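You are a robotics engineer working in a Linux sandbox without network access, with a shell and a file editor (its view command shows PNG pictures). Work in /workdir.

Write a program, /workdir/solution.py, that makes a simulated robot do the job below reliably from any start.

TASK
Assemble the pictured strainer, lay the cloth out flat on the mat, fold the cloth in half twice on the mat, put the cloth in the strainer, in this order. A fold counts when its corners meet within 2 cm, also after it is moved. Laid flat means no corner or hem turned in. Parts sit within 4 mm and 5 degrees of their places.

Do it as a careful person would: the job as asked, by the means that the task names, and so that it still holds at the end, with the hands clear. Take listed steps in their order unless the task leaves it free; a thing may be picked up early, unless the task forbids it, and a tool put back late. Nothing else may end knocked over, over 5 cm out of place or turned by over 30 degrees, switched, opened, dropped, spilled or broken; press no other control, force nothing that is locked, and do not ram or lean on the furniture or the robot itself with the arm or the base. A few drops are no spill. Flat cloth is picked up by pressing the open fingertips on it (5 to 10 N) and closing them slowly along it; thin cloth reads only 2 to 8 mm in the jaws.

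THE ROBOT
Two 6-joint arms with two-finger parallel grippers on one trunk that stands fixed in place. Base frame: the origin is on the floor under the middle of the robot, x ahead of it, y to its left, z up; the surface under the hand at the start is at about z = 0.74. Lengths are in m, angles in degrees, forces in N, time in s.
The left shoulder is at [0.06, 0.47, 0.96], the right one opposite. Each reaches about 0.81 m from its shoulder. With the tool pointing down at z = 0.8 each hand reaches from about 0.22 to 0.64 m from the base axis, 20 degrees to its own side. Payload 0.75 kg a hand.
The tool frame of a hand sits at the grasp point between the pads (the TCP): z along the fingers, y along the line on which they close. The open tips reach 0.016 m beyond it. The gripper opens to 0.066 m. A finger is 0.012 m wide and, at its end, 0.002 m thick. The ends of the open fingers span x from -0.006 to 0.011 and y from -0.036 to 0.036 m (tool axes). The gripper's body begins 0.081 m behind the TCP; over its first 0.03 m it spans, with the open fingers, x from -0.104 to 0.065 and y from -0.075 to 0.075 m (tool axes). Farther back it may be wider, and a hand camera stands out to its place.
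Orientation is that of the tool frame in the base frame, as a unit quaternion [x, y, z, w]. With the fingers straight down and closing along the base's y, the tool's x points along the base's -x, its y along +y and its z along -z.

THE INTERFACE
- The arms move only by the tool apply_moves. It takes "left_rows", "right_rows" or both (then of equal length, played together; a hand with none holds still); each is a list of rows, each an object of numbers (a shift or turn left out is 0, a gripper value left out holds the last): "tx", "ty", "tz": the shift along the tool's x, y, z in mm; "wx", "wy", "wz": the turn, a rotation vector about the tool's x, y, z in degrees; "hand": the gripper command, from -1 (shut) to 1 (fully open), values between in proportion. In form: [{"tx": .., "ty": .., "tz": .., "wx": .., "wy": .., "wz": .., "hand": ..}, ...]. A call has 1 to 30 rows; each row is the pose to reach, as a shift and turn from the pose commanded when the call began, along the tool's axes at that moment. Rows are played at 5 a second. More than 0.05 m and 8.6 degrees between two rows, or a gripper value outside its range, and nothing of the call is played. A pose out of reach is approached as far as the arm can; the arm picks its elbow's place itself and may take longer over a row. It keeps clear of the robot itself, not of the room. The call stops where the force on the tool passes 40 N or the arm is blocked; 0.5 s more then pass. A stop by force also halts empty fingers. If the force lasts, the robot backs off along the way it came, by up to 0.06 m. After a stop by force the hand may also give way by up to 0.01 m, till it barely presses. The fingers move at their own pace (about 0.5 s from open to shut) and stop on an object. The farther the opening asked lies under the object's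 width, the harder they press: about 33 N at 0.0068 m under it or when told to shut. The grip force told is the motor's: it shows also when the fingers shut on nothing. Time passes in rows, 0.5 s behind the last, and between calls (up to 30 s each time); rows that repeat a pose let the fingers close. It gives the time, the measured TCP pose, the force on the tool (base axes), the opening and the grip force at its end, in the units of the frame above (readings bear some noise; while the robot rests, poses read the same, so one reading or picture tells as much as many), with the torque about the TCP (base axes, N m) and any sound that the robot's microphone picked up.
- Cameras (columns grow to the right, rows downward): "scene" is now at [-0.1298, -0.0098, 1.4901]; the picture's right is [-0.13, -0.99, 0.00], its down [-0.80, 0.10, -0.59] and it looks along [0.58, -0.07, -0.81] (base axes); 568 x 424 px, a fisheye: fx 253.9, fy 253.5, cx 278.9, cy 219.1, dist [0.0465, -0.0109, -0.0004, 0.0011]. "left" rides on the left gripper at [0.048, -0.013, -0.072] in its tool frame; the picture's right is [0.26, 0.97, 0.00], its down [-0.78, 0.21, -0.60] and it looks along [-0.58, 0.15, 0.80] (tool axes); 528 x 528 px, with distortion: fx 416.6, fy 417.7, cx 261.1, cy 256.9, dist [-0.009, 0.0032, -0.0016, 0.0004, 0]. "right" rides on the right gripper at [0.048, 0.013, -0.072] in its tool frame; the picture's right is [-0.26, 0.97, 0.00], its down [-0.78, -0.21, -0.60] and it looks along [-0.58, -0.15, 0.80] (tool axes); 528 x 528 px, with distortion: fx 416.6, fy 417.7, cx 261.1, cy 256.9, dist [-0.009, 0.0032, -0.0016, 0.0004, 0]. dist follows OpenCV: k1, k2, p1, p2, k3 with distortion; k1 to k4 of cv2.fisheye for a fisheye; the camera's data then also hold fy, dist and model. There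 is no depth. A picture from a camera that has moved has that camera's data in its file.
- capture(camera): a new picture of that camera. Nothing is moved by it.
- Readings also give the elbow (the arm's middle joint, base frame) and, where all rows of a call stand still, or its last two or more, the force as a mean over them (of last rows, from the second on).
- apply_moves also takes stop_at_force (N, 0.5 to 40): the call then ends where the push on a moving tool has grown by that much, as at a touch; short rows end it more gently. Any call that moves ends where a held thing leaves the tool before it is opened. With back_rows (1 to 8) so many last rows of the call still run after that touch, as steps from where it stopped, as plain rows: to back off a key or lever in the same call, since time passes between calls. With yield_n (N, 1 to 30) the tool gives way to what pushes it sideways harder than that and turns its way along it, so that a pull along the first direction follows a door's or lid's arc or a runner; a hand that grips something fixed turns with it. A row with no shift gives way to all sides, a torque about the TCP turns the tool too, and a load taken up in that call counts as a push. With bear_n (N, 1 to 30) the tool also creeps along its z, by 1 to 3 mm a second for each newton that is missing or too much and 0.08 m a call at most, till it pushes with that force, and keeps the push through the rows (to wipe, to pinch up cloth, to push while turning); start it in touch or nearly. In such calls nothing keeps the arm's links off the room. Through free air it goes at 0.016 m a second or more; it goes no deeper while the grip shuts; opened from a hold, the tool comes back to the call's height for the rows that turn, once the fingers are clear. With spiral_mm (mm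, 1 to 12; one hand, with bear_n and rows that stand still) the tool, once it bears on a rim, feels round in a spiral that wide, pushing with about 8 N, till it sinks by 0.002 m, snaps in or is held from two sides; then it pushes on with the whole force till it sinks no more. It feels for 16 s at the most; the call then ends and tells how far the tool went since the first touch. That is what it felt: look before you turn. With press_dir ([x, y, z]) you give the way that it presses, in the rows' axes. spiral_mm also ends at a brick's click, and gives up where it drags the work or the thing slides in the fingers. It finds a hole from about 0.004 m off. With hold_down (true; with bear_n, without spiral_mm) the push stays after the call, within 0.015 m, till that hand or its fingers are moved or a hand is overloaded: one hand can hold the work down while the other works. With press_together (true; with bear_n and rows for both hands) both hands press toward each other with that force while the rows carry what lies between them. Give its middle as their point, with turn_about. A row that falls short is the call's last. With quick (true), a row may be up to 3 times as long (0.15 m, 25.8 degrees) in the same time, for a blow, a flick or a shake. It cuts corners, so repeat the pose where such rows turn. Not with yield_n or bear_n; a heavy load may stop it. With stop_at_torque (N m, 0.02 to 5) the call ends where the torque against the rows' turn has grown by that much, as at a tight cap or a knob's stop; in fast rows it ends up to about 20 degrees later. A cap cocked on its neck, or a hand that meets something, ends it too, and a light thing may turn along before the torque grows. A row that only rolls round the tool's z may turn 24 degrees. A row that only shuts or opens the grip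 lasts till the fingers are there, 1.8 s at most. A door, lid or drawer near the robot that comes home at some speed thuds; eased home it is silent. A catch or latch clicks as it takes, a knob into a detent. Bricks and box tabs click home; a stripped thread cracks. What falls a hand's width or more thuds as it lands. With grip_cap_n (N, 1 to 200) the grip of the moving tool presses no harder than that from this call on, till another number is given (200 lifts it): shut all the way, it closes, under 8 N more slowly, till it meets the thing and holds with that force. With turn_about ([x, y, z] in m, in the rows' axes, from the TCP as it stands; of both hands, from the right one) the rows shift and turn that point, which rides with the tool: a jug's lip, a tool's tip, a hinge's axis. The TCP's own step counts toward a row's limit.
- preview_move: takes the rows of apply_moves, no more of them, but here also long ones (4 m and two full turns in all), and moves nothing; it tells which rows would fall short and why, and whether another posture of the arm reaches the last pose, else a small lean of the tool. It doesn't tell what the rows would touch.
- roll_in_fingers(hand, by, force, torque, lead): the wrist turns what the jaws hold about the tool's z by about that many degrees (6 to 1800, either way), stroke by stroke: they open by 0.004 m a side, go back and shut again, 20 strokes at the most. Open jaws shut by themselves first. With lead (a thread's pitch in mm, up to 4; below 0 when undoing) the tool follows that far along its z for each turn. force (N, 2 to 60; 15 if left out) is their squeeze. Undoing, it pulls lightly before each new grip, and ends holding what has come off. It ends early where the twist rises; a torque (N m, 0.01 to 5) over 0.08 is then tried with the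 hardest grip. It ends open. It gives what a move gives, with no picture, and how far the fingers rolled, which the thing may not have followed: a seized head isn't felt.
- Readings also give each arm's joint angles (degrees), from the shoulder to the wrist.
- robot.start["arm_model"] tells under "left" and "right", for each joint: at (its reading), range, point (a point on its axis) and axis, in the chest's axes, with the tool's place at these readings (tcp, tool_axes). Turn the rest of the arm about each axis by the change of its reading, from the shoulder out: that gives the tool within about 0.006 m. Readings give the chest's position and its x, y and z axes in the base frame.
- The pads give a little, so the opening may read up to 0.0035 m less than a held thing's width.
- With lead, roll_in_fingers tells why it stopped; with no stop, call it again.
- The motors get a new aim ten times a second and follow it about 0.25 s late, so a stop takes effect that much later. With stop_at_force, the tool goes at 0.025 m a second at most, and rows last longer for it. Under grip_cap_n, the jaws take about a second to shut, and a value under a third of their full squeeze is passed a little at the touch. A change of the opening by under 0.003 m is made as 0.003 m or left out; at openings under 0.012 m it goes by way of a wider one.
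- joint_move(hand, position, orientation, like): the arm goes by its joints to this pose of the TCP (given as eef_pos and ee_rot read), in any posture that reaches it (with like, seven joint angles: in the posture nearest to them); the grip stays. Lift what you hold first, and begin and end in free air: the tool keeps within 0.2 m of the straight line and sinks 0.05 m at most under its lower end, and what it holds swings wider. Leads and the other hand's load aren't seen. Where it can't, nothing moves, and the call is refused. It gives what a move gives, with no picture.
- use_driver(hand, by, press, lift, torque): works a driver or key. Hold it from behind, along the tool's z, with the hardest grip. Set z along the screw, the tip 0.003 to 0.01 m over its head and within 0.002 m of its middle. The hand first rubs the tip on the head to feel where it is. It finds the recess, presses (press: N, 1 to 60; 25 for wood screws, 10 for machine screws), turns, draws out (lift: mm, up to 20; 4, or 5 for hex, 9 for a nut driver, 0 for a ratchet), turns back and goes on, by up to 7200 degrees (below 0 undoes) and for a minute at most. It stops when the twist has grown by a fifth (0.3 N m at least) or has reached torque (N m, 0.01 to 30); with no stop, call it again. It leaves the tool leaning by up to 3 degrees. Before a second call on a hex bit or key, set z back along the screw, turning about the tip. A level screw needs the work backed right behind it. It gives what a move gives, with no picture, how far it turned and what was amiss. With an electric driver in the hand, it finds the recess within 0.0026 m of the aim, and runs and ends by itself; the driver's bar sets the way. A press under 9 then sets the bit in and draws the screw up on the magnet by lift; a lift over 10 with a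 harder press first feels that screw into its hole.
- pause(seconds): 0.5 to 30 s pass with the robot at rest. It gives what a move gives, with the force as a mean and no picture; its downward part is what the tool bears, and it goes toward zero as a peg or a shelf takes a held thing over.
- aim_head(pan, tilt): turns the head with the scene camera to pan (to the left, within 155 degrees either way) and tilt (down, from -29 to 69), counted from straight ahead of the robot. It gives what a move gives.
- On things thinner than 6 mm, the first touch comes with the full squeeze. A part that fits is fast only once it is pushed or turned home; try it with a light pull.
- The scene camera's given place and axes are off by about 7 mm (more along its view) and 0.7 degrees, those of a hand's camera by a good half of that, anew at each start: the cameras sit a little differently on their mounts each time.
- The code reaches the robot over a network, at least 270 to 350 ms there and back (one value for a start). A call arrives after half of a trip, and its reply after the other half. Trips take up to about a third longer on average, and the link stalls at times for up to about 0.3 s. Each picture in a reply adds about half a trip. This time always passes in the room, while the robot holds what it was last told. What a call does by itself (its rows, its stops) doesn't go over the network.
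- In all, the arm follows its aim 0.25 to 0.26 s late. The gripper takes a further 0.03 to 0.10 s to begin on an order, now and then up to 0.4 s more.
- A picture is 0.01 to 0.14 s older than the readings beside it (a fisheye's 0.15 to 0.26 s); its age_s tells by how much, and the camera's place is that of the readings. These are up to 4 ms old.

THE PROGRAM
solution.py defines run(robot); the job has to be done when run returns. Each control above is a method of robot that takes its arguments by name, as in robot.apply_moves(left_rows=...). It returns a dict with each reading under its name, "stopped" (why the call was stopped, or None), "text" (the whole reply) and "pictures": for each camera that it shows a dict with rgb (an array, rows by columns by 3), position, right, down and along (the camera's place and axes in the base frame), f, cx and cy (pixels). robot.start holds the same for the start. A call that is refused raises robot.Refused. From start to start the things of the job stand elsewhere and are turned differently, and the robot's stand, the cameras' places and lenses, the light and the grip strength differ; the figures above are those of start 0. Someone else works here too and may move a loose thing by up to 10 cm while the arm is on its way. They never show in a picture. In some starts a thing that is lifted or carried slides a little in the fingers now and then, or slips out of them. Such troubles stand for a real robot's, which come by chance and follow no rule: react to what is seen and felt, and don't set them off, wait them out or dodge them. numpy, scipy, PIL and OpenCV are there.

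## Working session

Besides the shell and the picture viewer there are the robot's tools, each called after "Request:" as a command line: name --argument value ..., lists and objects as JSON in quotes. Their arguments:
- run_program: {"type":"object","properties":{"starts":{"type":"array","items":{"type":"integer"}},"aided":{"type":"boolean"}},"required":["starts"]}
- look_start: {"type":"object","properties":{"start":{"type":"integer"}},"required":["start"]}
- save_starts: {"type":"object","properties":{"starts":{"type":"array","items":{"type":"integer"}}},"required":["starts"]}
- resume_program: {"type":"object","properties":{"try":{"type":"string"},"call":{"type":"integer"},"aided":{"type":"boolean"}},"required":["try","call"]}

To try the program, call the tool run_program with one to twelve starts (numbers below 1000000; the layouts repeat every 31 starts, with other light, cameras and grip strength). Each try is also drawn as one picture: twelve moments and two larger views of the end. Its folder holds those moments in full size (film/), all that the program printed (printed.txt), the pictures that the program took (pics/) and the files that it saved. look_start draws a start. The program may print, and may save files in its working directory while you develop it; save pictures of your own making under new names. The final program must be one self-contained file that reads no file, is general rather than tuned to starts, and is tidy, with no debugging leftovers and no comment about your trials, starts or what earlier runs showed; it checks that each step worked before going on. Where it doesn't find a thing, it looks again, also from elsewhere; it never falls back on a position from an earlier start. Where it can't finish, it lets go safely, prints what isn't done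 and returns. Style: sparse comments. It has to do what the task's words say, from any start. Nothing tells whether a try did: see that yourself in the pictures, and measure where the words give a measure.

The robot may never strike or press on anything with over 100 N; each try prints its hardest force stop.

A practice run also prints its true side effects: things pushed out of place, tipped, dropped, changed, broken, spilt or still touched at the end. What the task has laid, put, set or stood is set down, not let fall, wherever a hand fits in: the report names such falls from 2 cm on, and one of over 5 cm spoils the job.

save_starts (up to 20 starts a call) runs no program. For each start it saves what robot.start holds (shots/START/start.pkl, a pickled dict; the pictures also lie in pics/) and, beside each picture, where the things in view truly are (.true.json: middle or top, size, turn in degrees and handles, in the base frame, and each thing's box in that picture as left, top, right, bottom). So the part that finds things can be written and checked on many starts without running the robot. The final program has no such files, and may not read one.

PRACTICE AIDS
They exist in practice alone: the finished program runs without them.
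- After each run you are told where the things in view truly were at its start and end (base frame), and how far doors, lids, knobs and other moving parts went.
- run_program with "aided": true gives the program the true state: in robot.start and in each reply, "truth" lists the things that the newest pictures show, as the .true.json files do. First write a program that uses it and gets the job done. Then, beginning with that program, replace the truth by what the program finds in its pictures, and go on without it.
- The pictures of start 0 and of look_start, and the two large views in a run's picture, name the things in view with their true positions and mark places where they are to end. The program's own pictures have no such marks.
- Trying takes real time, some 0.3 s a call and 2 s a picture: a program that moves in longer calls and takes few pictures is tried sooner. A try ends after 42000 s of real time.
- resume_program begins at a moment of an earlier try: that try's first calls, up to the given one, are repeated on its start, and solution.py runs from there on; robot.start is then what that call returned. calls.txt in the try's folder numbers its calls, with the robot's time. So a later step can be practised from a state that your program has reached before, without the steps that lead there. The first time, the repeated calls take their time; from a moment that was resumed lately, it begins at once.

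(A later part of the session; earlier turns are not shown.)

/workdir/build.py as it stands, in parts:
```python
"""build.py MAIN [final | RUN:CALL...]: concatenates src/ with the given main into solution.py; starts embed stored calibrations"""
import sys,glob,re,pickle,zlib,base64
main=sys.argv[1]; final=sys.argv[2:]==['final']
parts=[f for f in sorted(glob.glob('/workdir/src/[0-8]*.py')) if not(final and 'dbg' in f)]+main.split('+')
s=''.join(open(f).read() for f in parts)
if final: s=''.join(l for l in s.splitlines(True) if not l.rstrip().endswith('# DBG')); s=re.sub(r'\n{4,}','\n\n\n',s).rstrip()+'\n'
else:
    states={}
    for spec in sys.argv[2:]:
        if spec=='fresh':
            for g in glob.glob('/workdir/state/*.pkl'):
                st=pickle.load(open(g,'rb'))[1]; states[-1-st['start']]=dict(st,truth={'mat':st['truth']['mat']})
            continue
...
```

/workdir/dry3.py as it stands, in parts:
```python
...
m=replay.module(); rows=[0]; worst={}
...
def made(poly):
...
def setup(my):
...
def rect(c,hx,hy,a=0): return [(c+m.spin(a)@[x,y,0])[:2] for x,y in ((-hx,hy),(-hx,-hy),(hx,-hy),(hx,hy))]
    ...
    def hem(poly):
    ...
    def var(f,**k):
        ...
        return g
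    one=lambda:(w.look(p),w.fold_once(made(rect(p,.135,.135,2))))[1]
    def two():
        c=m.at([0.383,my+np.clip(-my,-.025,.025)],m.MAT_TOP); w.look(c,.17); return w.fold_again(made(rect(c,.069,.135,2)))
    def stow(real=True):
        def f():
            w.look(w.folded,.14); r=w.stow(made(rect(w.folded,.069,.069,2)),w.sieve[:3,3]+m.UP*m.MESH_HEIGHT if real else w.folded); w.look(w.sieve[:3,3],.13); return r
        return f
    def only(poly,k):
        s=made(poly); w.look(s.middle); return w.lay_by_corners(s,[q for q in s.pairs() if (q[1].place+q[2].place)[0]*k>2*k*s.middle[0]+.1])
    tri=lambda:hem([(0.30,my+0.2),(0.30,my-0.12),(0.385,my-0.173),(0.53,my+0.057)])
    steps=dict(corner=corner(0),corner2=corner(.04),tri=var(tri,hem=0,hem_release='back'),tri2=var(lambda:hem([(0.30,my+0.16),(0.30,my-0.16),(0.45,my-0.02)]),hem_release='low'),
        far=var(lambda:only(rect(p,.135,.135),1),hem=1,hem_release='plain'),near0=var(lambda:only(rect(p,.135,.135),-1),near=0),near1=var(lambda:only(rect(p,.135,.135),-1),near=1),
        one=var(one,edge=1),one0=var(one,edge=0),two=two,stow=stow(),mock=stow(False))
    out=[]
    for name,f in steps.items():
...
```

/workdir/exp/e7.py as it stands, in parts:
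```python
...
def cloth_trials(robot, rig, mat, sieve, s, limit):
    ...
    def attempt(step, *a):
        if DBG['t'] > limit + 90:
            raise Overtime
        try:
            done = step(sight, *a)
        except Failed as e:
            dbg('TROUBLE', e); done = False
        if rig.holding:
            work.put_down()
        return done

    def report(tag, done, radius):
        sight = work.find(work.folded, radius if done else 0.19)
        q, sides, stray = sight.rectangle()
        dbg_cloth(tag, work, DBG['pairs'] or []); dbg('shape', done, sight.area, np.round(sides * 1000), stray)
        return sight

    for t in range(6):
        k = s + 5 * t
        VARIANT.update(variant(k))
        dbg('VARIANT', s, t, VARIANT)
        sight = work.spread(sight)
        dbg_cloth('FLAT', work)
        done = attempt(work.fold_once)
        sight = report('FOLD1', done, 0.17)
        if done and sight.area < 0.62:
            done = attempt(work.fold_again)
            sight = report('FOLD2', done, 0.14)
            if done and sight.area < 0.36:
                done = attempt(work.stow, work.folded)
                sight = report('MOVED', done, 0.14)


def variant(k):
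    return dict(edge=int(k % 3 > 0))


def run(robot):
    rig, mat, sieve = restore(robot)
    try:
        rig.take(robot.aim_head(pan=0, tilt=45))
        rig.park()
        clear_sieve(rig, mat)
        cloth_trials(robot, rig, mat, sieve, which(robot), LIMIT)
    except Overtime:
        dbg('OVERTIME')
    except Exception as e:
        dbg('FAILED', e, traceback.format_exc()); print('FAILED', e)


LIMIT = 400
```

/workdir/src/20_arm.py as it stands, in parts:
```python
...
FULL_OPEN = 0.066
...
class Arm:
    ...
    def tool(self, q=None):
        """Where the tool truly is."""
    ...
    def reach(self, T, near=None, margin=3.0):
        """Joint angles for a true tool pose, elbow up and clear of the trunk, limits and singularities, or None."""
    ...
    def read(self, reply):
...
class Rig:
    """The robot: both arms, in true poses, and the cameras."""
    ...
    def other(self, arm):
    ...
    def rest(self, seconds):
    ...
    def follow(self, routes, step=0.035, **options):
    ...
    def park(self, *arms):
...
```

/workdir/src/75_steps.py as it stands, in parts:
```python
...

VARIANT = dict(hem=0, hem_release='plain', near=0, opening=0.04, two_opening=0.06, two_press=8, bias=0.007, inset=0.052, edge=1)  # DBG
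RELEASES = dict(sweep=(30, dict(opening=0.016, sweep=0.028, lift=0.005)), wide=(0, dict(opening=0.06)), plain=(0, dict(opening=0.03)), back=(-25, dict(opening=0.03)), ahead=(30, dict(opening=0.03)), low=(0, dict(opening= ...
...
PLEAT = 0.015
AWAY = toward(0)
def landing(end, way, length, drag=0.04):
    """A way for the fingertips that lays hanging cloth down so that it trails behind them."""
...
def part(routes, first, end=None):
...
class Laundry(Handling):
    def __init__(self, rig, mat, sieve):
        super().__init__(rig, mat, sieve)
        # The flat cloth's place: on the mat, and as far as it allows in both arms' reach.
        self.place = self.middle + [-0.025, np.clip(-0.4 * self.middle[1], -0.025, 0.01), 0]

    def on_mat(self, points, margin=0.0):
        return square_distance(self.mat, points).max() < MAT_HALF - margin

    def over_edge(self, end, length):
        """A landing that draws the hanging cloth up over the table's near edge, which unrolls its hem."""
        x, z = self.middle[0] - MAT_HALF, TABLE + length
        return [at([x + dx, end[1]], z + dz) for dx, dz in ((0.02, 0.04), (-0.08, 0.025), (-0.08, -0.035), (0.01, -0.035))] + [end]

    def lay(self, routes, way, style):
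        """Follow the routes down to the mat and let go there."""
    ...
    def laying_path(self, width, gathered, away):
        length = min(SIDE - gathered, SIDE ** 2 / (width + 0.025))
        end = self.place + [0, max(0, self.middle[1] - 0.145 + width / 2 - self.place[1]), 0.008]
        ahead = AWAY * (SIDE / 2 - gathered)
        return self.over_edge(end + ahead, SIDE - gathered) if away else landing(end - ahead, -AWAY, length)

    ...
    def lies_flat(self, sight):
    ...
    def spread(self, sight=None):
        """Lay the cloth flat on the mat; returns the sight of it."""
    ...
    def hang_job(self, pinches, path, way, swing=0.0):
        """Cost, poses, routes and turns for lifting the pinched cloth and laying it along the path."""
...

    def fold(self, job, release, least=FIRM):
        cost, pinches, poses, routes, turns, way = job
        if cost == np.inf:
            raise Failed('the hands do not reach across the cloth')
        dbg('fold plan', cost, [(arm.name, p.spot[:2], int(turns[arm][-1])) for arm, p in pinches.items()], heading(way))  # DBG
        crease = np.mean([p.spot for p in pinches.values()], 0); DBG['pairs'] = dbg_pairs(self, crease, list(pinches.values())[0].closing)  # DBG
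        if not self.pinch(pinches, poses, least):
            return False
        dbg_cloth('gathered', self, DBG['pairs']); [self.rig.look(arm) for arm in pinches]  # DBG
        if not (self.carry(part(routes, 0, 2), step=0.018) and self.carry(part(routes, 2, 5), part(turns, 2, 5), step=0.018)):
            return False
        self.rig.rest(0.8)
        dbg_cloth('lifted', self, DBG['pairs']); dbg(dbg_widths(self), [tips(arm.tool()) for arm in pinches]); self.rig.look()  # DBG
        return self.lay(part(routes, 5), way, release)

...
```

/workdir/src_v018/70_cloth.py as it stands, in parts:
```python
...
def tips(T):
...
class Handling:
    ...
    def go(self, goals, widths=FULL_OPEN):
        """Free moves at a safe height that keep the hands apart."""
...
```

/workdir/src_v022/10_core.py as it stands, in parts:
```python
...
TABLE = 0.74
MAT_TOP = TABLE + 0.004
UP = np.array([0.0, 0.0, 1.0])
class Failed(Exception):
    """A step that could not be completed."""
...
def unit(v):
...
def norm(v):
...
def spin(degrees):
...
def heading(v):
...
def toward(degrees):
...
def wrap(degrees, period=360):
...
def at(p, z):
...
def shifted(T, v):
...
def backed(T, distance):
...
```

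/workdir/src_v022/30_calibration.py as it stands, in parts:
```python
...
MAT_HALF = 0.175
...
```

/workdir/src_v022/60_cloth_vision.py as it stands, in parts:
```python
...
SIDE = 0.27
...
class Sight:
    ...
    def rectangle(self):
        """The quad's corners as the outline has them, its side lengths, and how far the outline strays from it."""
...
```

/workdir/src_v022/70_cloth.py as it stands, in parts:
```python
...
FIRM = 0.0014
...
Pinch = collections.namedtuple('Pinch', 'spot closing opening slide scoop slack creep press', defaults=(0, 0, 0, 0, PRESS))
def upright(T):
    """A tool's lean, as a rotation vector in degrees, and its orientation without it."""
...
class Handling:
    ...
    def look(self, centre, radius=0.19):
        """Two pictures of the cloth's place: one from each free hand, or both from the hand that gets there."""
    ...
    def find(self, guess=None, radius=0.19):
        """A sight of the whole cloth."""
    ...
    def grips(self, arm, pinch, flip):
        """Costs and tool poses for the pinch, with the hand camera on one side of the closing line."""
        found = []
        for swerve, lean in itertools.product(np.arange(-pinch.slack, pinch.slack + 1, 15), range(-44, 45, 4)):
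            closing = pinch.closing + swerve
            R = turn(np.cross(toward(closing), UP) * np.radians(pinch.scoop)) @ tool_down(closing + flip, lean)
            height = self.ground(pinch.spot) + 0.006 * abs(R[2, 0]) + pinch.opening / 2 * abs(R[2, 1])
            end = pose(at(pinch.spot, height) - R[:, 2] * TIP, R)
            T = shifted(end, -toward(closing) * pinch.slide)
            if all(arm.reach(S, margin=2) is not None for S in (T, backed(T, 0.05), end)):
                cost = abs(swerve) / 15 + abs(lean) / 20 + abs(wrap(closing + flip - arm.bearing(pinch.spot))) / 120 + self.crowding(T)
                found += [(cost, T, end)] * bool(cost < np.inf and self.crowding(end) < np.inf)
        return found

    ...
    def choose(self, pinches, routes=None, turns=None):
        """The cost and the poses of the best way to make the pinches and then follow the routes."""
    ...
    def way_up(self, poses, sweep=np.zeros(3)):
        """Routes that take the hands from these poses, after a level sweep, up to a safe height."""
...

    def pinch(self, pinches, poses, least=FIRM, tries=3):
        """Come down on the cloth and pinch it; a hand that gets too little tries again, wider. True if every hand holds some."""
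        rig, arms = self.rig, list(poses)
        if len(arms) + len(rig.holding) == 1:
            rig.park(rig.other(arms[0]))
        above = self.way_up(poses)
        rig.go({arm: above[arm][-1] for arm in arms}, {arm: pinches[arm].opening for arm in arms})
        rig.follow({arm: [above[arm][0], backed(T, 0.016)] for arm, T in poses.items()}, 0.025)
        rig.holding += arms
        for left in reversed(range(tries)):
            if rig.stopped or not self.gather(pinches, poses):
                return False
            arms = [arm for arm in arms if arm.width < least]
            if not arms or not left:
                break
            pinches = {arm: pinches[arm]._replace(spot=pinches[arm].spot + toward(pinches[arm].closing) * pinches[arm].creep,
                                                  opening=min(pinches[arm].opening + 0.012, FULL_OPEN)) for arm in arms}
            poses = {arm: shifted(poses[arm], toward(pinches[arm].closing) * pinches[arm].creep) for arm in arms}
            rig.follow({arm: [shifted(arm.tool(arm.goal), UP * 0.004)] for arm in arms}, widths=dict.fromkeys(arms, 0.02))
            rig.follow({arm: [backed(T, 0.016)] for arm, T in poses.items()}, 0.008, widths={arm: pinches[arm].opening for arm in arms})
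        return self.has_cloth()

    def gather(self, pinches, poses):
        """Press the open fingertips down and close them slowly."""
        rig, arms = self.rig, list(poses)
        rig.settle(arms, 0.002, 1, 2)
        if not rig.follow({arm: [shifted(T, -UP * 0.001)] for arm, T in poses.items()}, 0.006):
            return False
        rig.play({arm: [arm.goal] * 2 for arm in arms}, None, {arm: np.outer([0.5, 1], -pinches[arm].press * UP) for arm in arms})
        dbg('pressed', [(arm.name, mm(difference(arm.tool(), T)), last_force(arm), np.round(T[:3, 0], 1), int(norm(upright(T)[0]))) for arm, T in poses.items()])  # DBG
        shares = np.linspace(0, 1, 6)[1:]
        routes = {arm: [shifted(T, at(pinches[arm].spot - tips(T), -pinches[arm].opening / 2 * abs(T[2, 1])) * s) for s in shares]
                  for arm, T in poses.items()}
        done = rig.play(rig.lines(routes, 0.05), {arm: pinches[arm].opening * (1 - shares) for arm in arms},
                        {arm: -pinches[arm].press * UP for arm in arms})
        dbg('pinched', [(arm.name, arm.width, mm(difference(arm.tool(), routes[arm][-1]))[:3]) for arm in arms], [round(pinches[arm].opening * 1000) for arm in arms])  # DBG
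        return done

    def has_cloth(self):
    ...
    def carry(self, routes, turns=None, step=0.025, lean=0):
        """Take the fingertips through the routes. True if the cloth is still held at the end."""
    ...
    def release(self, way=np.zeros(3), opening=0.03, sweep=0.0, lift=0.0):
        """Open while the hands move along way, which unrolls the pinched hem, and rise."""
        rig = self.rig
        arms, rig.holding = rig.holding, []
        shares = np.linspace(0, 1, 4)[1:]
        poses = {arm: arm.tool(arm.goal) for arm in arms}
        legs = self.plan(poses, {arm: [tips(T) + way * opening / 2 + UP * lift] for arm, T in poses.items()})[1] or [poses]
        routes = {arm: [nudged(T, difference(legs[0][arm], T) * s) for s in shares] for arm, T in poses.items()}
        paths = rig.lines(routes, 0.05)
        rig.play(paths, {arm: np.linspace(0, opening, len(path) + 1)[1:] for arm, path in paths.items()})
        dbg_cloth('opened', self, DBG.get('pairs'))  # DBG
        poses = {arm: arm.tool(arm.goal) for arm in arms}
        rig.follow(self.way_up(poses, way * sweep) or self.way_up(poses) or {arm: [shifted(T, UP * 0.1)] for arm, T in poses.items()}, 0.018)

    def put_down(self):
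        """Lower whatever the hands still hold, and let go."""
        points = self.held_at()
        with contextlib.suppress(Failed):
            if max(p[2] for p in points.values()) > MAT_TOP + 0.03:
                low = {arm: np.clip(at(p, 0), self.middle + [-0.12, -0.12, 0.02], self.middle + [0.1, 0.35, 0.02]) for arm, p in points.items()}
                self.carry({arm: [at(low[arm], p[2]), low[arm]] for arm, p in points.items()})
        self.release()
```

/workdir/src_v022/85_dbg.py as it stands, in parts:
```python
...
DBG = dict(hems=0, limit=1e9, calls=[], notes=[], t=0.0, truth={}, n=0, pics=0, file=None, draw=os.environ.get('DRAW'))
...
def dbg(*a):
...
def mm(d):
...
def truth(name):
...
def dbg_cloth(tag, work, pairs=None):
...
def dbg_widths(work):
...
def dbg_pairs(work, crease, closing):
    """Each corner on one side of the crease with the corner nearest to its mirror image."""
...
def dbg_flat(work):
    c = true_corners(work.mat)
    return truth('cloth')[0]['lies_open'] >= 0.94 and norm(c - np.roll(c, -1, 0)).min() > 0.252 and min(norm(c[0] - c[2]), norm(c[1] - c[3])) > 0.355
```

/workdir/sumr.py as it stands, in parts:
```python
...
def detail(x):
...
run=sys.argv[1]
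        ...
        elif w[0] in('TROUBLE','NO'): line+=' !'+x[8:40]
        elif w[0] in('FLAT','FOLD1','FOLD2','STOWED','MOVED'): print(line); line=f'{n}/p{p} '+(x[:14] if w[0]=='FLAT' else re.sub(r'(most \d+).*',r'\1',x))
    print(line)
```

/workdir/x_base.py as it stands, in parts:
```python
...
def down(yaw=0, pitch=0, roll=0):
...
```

```bash
cd /workdir && cp -r src src_v023 && python3 - <<'EOF'
s=open('src/70_cloth.py').read()
s=s.replace("""            T = shifted(end, -toward(closing) * pinch.slide)
""","""            T = shifted(end, -toward(pinch.closing) * pinch.slide)
""")
old=s[s.index("    def pinch(self, pinches, poses, least=FIRM, tries=3):"):s.index("    def gather(self")]
new='''    def pinch(self, pinches, poses, least=FIRM, tries=3, most=FULL_OPEN):
        """Come down on the cloth and pinch it; a hand that gets too little tries again, wider. True if every hand holds some.

        A pleat that reads thicker than most is low and blunt, and its inner layers would slip out: it is gathered once more.
        """
        rig, arms = self.rig, list(poses)
        if len(arms) + len(rig.holding) == 1:
            rig.park(rig.other(arms[0]))
        above = self.way_up(poses)
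        rig.go({arm: above[arm][-1] for arm in arms}, {arm: pinches[arm].opening for arm in arms})
        rig.follow({arm: [above[arm][0], backed(T, 0.016)] for arm, T in poses.items()}, 0.025)
        rig.holding += arms
        for left in reversed(range(tries)):
            if rig.stopped or not self.gather(pinches, poses):
                return False
            if max(arm.width for arm in arms) > most:
                wider, most = -0.012, FULL_OPEN
            else:
                wider, arms = 0.012, [arm for arm in arms if arm.width < least]
            if not arms or not left:
                break
            pinches = {arm: pinches[arm]._replace(spot=pinches[arm].spot + toward(pinches[arm].closing) * pinches[arm].creep,
                                                  opening=min(pinches[arm].opening + wider, FULL_OPEN)) for arm in arms}
            poses = {arm: shifted(poses[arm], toward(pinches[arm].closing) * pinches[arm].creep) for arm in arms}
            rig.follow({arm: [shifted(arm.tool(arm.goal), UP * 0.004)] for arm in arms}, widths=dict.fromkeys(arms, 0.02))
            rig.follow({arm: [backed(T, 0.016)] for arm, T in poses.items()}, 0.008, widths={arm: pinches[arm].opening for arm in arms})
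        return self.has_cloth()

    def smooth(self, strokes, height):
        """Stroke outward over a corner with each shut hand, at that height, press it down and draw it on by the stroke's slide."""
        rig, poses = self.rig, self.choose(strokes)[1]
        begin = poses and {arm: shifted(T, UP * height - toward(strokes[arm].closing) * 0.03) for arm, T in poses.items()}
        above = begin and self.way_up(begin)
        dbg('smooth', bool(above), [(arm.name, s.slide) for arm, s in strokes.items()])  # DBG
        if not above:
            return False
        if len(poses) == 1:
            rig.park(rig.other(*poses))
        rig.go({arm: above[arm][-1] for arm in poses}, 0.0)
        rig.follow({arm: [above[arm][0], T] for arm, T in begin.items()}, 0.02)
        rig.follow({arm: [shifted(T, UP * height)] for arm, T in poses.items()}, 0.008)
        dbg_cloth('skimmed', self); dbg([mm(tips(arm.tool()) - strokes[arm].spot) for arm in poses])  # DBG
        self.gather(strokes, poses)
        dbg_cloth('drawn', self)  # DBG
        self.withdraw(list(poses))
        dbg_cloth('smoothed', self)  # DBG
        return True

'''
s=s.replace(old,new)
old=s[s.index("        poses = {arm: arm.tool(arm.goal) for arm in arms}\n        rig.follow(self.way_up(poses, way * sweep)"):s.index("    def put_down")]
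new='''        self.withdraw(arms, way * sweep)

    def withdraw(self, arms, sweep=np.zeros(3)):
        poses = {arm: arm.tool(arm.goal) for arm in arms}
        straight = {arm: [shifted(T, UP * 0.1)] for arm, T in poses.items()}
        self.rig.follow(self.way_up(poses, sweep) or self.way_up(poses) or straight, 0.018)

'''
s=s.replace(old,new)
open('src/70_cloth.py','w').write(s)

s=open('src/75_steps.py').read()
old=s[s.index("    def fold(self, job, release"):]
new='''    def fold(self, job, release, **firmness):
        cost, pinches, poses, routes, turns, way = job
        if cost == np.inf:
            raise Failed('the hands do not reach across the cloth')
        dbg('fold plan', cost, [(arm.name, p.spot[:2], int(turns[arm][-1])) for arm, p in pinches.items()], heading(way))  # DBG
        crease = np.mean([p.spot for p in pinches.values()], 0); DBG['pairs'] = dbg_pairs(self, crease, list(pinches.values())[0].closing)  # DBG
        if not self.pinch(pinches, poses, **firmness):
            return False
        dbg_cloth('gathered', self, DBG['pairs'])  # DBG
        if not (self.carry(part(routes, 0, 2), step=0.018) and self.carry(part(routes, 2, 5), part(turns, 2, 5), step=0.018)):
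            return False
        self.rig.rest(0.8)
        dbg_cloth('lifted', self, DBG['pairs']); dbg(dbg_widths(self), [tips(arm.tool()) for arm in pinches]); self.rig.look()  # DBG
        return self.lay(part(routes, 5), way, release)

    def halve(self, ends, inset, opening, bias, length, **firmness):
        """Lift the cloth along the line between the ends, so that both halves hang, and lay it down with the fold away from the robot."""
        along = unit(ends[0] - ends[1])
        pinches = {arm: Pinch(end - along * arm.side * inset + spin(90) @ along * bias, heading(along) + 90, opening)
                   for arm, end in zip(self.rig.arms, ends)}
        path = self.over_edge(self.folded + AWAY * (SIDE / 4 - PLEAT) + UP * 0.009, SIDE / 2 - PLEAT, length)
        return self.fold(self.hang_job(pinches, path, AWAY, wrap(90 - heading(along))), 'sweep', **firmness)

    def fold_once(self, sight):
        quad = sight.rectangle()[0]
        self.folded = self.strip
        return self.halve([(quad[0] + quad[3]) / 2, (quad[1] + quad[2]) / 2], 0.025, 0.04, 0.002, 0.085)

    def fold_again(self, sight):
        quad = sight.quad()
        self.folded = at([self.strip[0], 0.015], MAT_TOP)
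        ends = [(quad[2] + quad[3]) / 2, (quad[0] + quad[1]) / 2][::self.side]
        return self.halve(ends, 0.017, VARIANT['two_opening'], VARIANT['bias'], 0.075, least=0.0025, most=0.0055)

    def square_up(self, sight, corners):
        """Press the corners of a diagonal down, and stretch it if it is the shorter one."""
        quad = sight.quad()
        lengths = norm(quad[:2] - quad[2:])
        near, far = sight.rectangle()[0][[corners, corners + 2]]
        short = (lengths[1 - corners] - lengths[corners]) / 2
        pull, outward = short + VARIANT['spring'] if short > 0.003 else 0, unit(near - far)
        dbg('diagonal', corners, short, pull)  # DBG
        strokes = [Pinch(near + outward * (pull - 0.016), heading(outward), 0, pull, slack=90, press=4),
                   Pinch(far + outward * 0.016, heading(-outward), 0, slack=90, press=5)]
        return self.smooth(dict(zip(self.rig.arms, strokes[::-1] if corners else strokes)), 0.008)

    def pat(self, sight):
        """Press the stack of corners down."""
        quad = sight.quad()
        corner = quad[1 if self.side > 0 else 0]
        outward = unit(corner - quad.mean(0))
        return self.smooth({self.rig.right: Pinch(corner - outward * 0.022, heading(outward), 0, slack=90, press=5)}, 0.012)

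    # ------------------------------------------------------------ stowing

    def stow(self, sight, place, corner):
        """Take the folded cloth by a pleat behind its four corners, and lay it into the sieve."""
        quad, way = sight.quad(), toward(VARIANT['way'])
        outward = unit(quad[corner] - quad.mean(0))
        pinch = Pinch(quad[corner] - outward * VARIANT['inset'], heading(outward), 0.066, press=10)
        first, *path = landing(place + way * (0.095 - VARIANT['inset'] - PLEAT) + UP * 0.009, way, 0.19 - VARIANT['inset'] - PLEAT)
        dbg('stow', place)  # DBG
        job = self.hang_job({self.rig.right: pinch}, [first + UP * 0.025] + path, way, wrap(heading(way) - heading(outward)))
        return self.fold(job, 'wide', least=0.003)
'''
s=s.replace(old,new)
s=s.replace('''    def over_edge(self, end, length):
        """A landing that draws the hanging cloth up over the table's near edge, which unrolls its hem."""
        x, z = self.middle[0] - MAT_HALF, TABLE + length
        return [at([x + dx, end[1]], z + dz) for dx, dz in ((0.02, 0.04), (-0.08, 0.025), (-0.08, -0.035), (0.01, -0.035))] + [end]
''','''    def over_edge(self, end, length, low):
        """A landing that draws the hanging cloth up over the table's near edge, which unrolls its hem."""
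        marks = (0.02, length + 0.04), (-0.08, length + 0.025), (-0.08, low), (0.01, low)
        return [at([self.middle[0] - MAT_HALF + x, end[1]], TABLE + z) for x, z in marks] + [end]
''')
s=s.replace("self.over_edge(end + ahead, SIDE - gathered) if away","self.over_edge(end + ahead, SIDE - gathered, SIDE - gathered - 0.035) if away")
s=s.replace('''0.01), 0]

    def on_mat''','''0.01), 0]
        # For the second fold both hands meet on the strip, one behind the other; the far one needs it on its own side.
        self.side = 1 if self.middle[1] > -0.02 else -1
        self.strip = self.middle + [-0.075, self.side * 0.042 - self.middle[1], 0]
        self.strip[1] = np.clip(self.strip[1], self.middle[1] - 0.03, self.middle[1] + 0.028)

    def on_mat''')
s=s.replace("VARIANT = dict(hem=0, hem_release='plain', near=0, opening=0.04, two_opening=0.06, two_press=8, bias=0.007, inset=0.052, edge=1)","VARIANT = dict(hem=0, hem_release='plain', near=0, two_opening=0.055, bias=0.002, inset=0.052, spring=0.006, way=-135)")
open('src/75_steps.py','w').write(s)

s=open('dry3.py').read()
old=s[s.index("    def two():"):s.index("    def only(")]
new='''    def two():
        c=w.strip; w.look(c,.17); return w.fold_again(made(rect(c,.069,.135,2)))
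    def stow(real=True):
        def f():
            w.folded=m.at([w.strip[0],.015],m.MAT_TOP); w.look(w.folded,.14); r=w.stow(made(rect(w.folded,.069,.069,2)),w.sieve[:3,3]+m.UP*m.MESH_HEIGHT if real else w.folded,1 if w.side>0 else 0); w.look(w.sieve[:3,3],.13); return r
        return f
    def sq(k):
        def f():
            q=np.array(rect(p,.135,.135,2)); q[2:,1]+=0.02*(1-2*k)*-1; w.look(p); return w.square_up(made(q),k)
        return f
    def pat():
        c=m.at([w.strip[0],.015],m.MAT_TOP); w.look(c,.14); return w.pat(made(rect(c,.069,.069,2)))
'''
s=s.replace(old,new).replace("one=var(one,edge=1),one0=var(one,edge=0),two=two,","sq0=sq(0),sq1=sq(1),one=one,two=two,pat=pat,")
open('dry3.py','w').write(s)

s=open('exp/e7.py').read()
old=s[s.index("    for t in range(6):"):s.index("def run(robot)")]
new='''    for t in range(6):
        k = s + 5 * t
        VARIANT.update(variant(k))
        dbg('VARIANT', s, t, VARIANT)
        sight = work.spread(sight)
        dbg_cloth('FLAT', work)
        for n in range(4):
            quad = sight.quad()
            lengths = norm(quad[:2] - quad[2:])
            if n and abs(lengths[0] - lengths[1]) < 0.008:
                break
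            for corners in np.argsort(-lengths)[1 if n else 0:]:
                attempt(work.square_up, corners)
            sight = work.find(sight.middle)
            dbg_cloth('SQUARED', work); work.lies_flat(sight)
        done = attempt(work.fold_once)
        sight = report('FOLD1', done, 0.17)
        if done and sight.area < 0.62:
            done = attempt(work.fold_again)
            sight = report('FOLD2', done, 0.14)
            if done and sight.area < 0.36:
                attempt(work.pat)
                sight = report('PATTED', done, 0.14)
                done = attempt(work.stow, work.folded, 1 if work.side > 0 else 0)
                sight = report('MOVED', done, 0.14)
                VARIANT.update(inset=0.052 if VARIANT['inset'] < 0.05 else 0.04)
                done = attempt(work.stow, work.folded, 1)
                sight = report('MOVED', done, 0.14)


def variant(k):
    return dict(inset=(0.052, 0.04)[k % 2], two_opening=(0.05, 0.06)[k // 2 % 2])


'''
s=s.replace(old,new).replace("DBG['t'] > limit + 90","DBG['t'] > limit + 230").replace("LIMIT = 400","LIMIT = 420")
open('exp/e7.py','w').write(s)
s=open('src/85_dbg.py').read()
s=s.replace("""    return truth('cloth')[0]['lies_open'] >= 0.94 and norm(c - np.roll(c, -1, 0)).min() > 0.252 and min(norm(c[0] - c[2]), norm(c[1] - c[3])) > 0.355""","""    return truth('cloth')[0]['lies_open'] >= 0.94 and norm(c - np.roll(c, -1, 0)).min() > 0.244 and np.ptp(norm(c - np.roll(c, -1, 0))) < 0.025""")
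open('src/85_dbg.py','w').write(s)
s=open('sumr.py').read()
s=s.replace("elif w[0] in('FLAT','FOLD1','FOLD2','STOWED','MOVED'):","elif w[0]=='diagonal': line+=f' D{w[1]} {float(w[2])*1000:.0f}>{float(w[3])*1000:.0f}'\n        elif w[0]=='smooth' and w[1]=='False': line+=' unreachable'\n        elif w[0]=='SQUARED': print(line); line=f'{n}/p{p} '+x[:17]+detail(x)\n        elif w[0] in('FLAT','FOLD1','FOLD2','STOWED','MOVED','PATTED'):").replace("re.sub(r'(most \\d+).*',r'\\1',x))","re.sub(r'(most \\d+).*',r'\\1',x)+' z'+str([c[2] for c in eval(re.findall(r'(\\[\\[[-\\d, \\[\\]]*\\]\\])',x)[-1])]))")
open('sumr.py','w').write(s)
EOF
python3 build.py exp/e7.py fresh && python3 dry3.py sq0 sq1 one two pat stow mock 2>&1 | cut -c1-150; grep diagonal /tmp/dbg.txt | head -2
```

```text
-0.05 sq0 True rows 56 cpu 3.6 {'jump': 0.169, 'gap': 0.017}
-0.05 sq1 True rows 57 cpu 3.1 {'jump': 0.127, 'gap': 0.02}
-0.05 one True rows 107 cpu 2.0 {'jump': 0.133, 'gap': 0.018}
-0.05 two True rows 140 cpu 3.4 {'jump': 0.234, 'gap': 0.01}
-0.05 pat True rows 79 cpu 1.4 {'jump': 0.213, 'gap': 0.044}
-0.05 stow True rows 198 cpu 5.6 {'jump': 0.14, 'gap': 0.345}
-0.05 mock True rows 163 cpu 2.0 {'jump': 0.129, 'gap': 0.193}
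0 sq0 True rows 61 cpu 3.1 {'jump': 0.242, 'gap': 0.034}
0 sq1 True rows 60 cpu 3.4 {'jump': 0.143, 'gap': 0.034}
0 one True rows 107 cpu 1.9 {'jump': 0.143, 'gap': 0.033}
0 two True rows 139 cpu 3.2 {'jump': 0.209, 'gap': 0.009}
0 pat True rows 80 cpu 1.9 {'jump': 0.169, 'gap': 0.046}
0 stow True rows 166 cpu 1.1 {'jump': 0.159, 'gap': 0.026}
0 mock True rows 162 cpu 1.0 {'jump': 0.156, 'gap': 0.144}
0.05 sq0 True rows 56 cpu 2.9 {'jump': 0.142, 'gap': 0.02}
0.05 sq1 True rows 57 cpu 3.5 {'jump': 0.142, 'gap': 0.018}
0.05 one True rows 105 cpu 1.9 {'jump': 0.131, 'gap': 0.008}
0.05 two True rows 139 cpu 2.8 {'jump': 0.19, 'gap': 0.009}
0.05 pat True rows 80 cpu 1.9 {'jump': 0.169, 'gap': 0.046}
0.05 stow True rows 165 cpu 1.1 {'jump': 0.159, 'gap': 0.026}
0.05 mock True rows 161 cpu 1.1 {'jump': 0.156, 'gap': 0.098}
0.1 sq0 True rows 69 cpu 2.6 {'jump': 0.183, 'gap': 0.022}
0.1 sq1 True rows 67 cpu 3.5 {'jump': 0.139, 'gap': 0.022}
0.1 one True rows 103 cpu 1.9 {'jump': 0.182, 'gap': 0.022}
0.1 two FAILED the hands do not reach across the cloth rows 19 cpu 11.0 {'jump': 0.145, 'gap': 0.027}
0.1 pat True rows 69 cpu 1.9 {'jump': 0.159, 'gap': 0.01}
0.1 stow True rows 162 cpu 1.1 {'jump': 0.159, 'gap': 0.026}
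0.1 mock True rows 160 cpu 1.0 {'jump': 0.156, 'gap': 0.055}
[0 0s p0] diagonal 0 -0.0142 0
[0 0s p0] diagonal 1 -0.0141 0
```

```bash
cd /workdir && sed -i 's/0.02\*(1-2\*k)\*-1/0.02*(1-2*k)/' dry3.py && cat > /tmp/t3.py <<'EOF'
import sys; sys.argv=['x']; sys.path.insert(0,'/workdir')
import dry3 as d, numpy as np, time
m=d.m
for my in (0.1,0):
    w=d.setup(my); L,R=w.rig.arms; print(w.strip,w.middle)
    for dx in (-0.01,0,0.01):
      out=[]
      for dy in (-0.01,0,0.01):
        for a in (-3,0,3):
            c=w.strip+[dx,dy,0]
            pin={arm:m.Pinch(c+m.toward(a)*(.052 if arm is L else -.052),90+a,0.055) for arm in (L,R)}
            cost,poses=w.choose(pin)
            out.append('%+d,%+d:%s'%(dy*1000,a,'%.1f'%cost if poses else '-'))
      print(my,dx,' '.join(out),flush=True)
    if my==0.1:
        c=w.strip
        for arm in (L,R):
            for f in (90,-90):
                g=w.grips(arm,m.Pinch(c+m.toward(0)*(.052 if arm is L else -.052),90,0.055),f); print(arm.name,f,[int(round(m.upright(T)[0][1])) for _,T,_ in g])
EOF
python3 /tmp/t3.py;  python3 dry3.py sq0 sq1 2>&1 | cut -c1-150
```

```text
[0.385 0.07  0.744] [0.46  0.1   0.744]
0.1 -0.01 -10,-3:2.3 -10,+0:2.3 -10,+3:2.3 +0,-3:2.3 +0,+0:2.3 +0,+3:2.3 +10,-3:2.3 +10,+0:2.3 +10,+3:2.3
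0.1 0 -10,-3:2.3 -10,+0:2.3 -10,+3:2.3 +0,-3:2.3 +0,+0:2.3 +0,+3:2.3 +10,-3:2.3 +10,+0:2.3 +10,+3:2.3
0.1 0.01 -10,-3:2.3 -10,+0:2.3 -10,+3:2.3 +0,-3:2.3 +0,+0:2.3 +0,+3:2.3 +10,-3:2.3 +10,+0:2.3 +10,+3:2.3
left 90 [-44, -40, -36, -32, -28, -24, -20, -16, -12, -8, -4, 0, 4, 8, 12]
left -90 [12, 8, 4, 0, -4, -8, -12, -16, -20, -24, -28, -32, -36, -40, -44]
right 90 [-12, -8]
right -90 [-8, -12, -16, -20, -24, -28, -32]
[0.385 0.028 0.744] [0.46  0.    0.744]
0 -0.01 -10,-3:2.3 -10,+0:2.3 -10,+3:2.3 +0,-3:2.3 +0,+0:2.3 +0,+3:2.3 +10,-3:2.3 +10,+0:2.3 +10,+3:2.3
0 0 -10,-3:2.3 -10,+0:2.3 -10,+3:2.3 +0,-3:2.3 +0,+0:2.3 +0,+3:2.3 +10,-3:2.3 +10,+0:2.3 +10,+3:2.3
0 0.01 -10,-3:2.7 -10,+0:2.7 -10,+3:2.3 +0,-3:2.3 +0,+0:2.3 +0,+3:2.3 +10,-3:2.3 +10,+0:2.3 +10,+3:2.3
-0.05 sq0 True rows 55 cpu 3.2 {'jump': 0.153, 'gap': 0.016}
-0.05 sq1 True rows 56 cpu 2.8 {'jump': 0.126, 'gap': 0.02}
0 sq0 True rows 60 cpu 2.8 {'jump': 0.151, 'gap': 0.034}
0 sq1 True rows 58 cpu 3.0 {'jump': 0.183, 'gap': 0.01}
0.05 sq0 True rows 56 cpu 2.7 {'jump': 0.125, 'gap': 0.02}
0.05 sq1 True rows 55 cpu 3.2 {'jump': 0.124, 'gap': 0.02}
0.1 sq0 True rows 57 cpu 2.5 {'jump': 0.135, 'gap': 0.022}
0.1 sq1 True rows 53 cpu 3.3 {'jump': 0.135, 'gap': 0.018}
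```

```bash
cd /workdir && cat > /tmp/t4.py <<'EOF'
import sys; sys.argv=['x']; sys.path.insert(0,'/workdir')
import dry3 as d, numpy as np, os
m=d.m; os.environ['LEGS']='1'
w=d.setup(0.1)
ol=m.Rig.lines
def lines(routes,step,begin=None):
    try: return ol(routes,step,begin)
    except m.Failed as e:
        print('lines fail',e); [print(a.name,[(np.round(m.tips(T),2).tolist(),np.round(m.upright(T)[0][:2]).tolist(),round(m.heading(-m.upright(T)[1][:,0])),int(np.degrees(a.reach(T,margin=0)[5]))) for T in r]) for a,r in routes.items()]; raise
m.Rig.lines=staticmethod(lines)
try: w.fold_again(d.made(d.rect(w.strip,.069,.135,2)))
except m.Failed as e: print(e)
EOF
python3 /tmp/t4.py | cut -c1-600 | head -4; grep "no leg" /tmp/dbg.txt | cut -c1-150 | head
```

```text
the hands do not reach across the cloth
[0 0s p0] no leg 5 [array([0.205, 0.067, 0.885]), array([ 0.205, -0.037,  0.885])]
[0 0s p0] no leg 5 [array([0.205, 0.067, 0.885]), array([ 0.205, -0.037,  0.885])]
[0 0s p0] no leg 8 [array([0.4375, 0.067 , 0.753 ]), array([ 0.4375, -0.037 ,  0.753 ])]
[0 0s p0] no leg 8 [array([0.4375, 0.067 , 0.753 ]), array([ 0.4375, -0.037 ,  0.753 ])]
[0 0s p0] no leg 8 [array([0.4375, 0.067 , 0.753 ]), array([ 0.4375, -0.037 ,  0.753 ])]
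```

```bash
cd /workdir && sed -i 's/self.folded = at(\[self.strip\[0\], 0.015\], MAT_TOP)/self.folded = at([self.strip[0], max(0.015, self.middle[1] - 0.04)], MAT_TOP)/' src/75_steps.py && sed -i 's/w.strip\[0\],.015\]/w.strip[0],max(.015,my-.04)]/g' dry3.py && python3 build.py exp/e7.py fresh && python3 dry3.py two pat stow mock 2>&1 | cut -c1-150 | tail -8
```

```text
0.05 two True rows 131 cpu 2.8 {'jump': 0.19, 'gap': 0.009}
0.05 pat True rows 80 cpu 2.0 {'jump': 0.169, 'gap': 0.046}
0.05 stow True rows 165 cpu 1.2 {'jump': 0.159, 'gap': 0.026}
0.05 mock True rows 161 cpu 1.1 {'jump': 0.156, 'gap': 0.098}
0.1 two True rows 129 cpu 6.7 {'jump': 0.23, 'gap': 0.011}
0.1 pat True rows 75 cpu 1.8 {'jump': 0.183, 'gap': 0.02}
0.1 stow True rows 151 cpu 1.0 {'jump': 0.142, 'gap': 0.01}
0.1 mock True rows 147 cpu 1.0 {'jump': 0.136, 'gap': 0.02}
```

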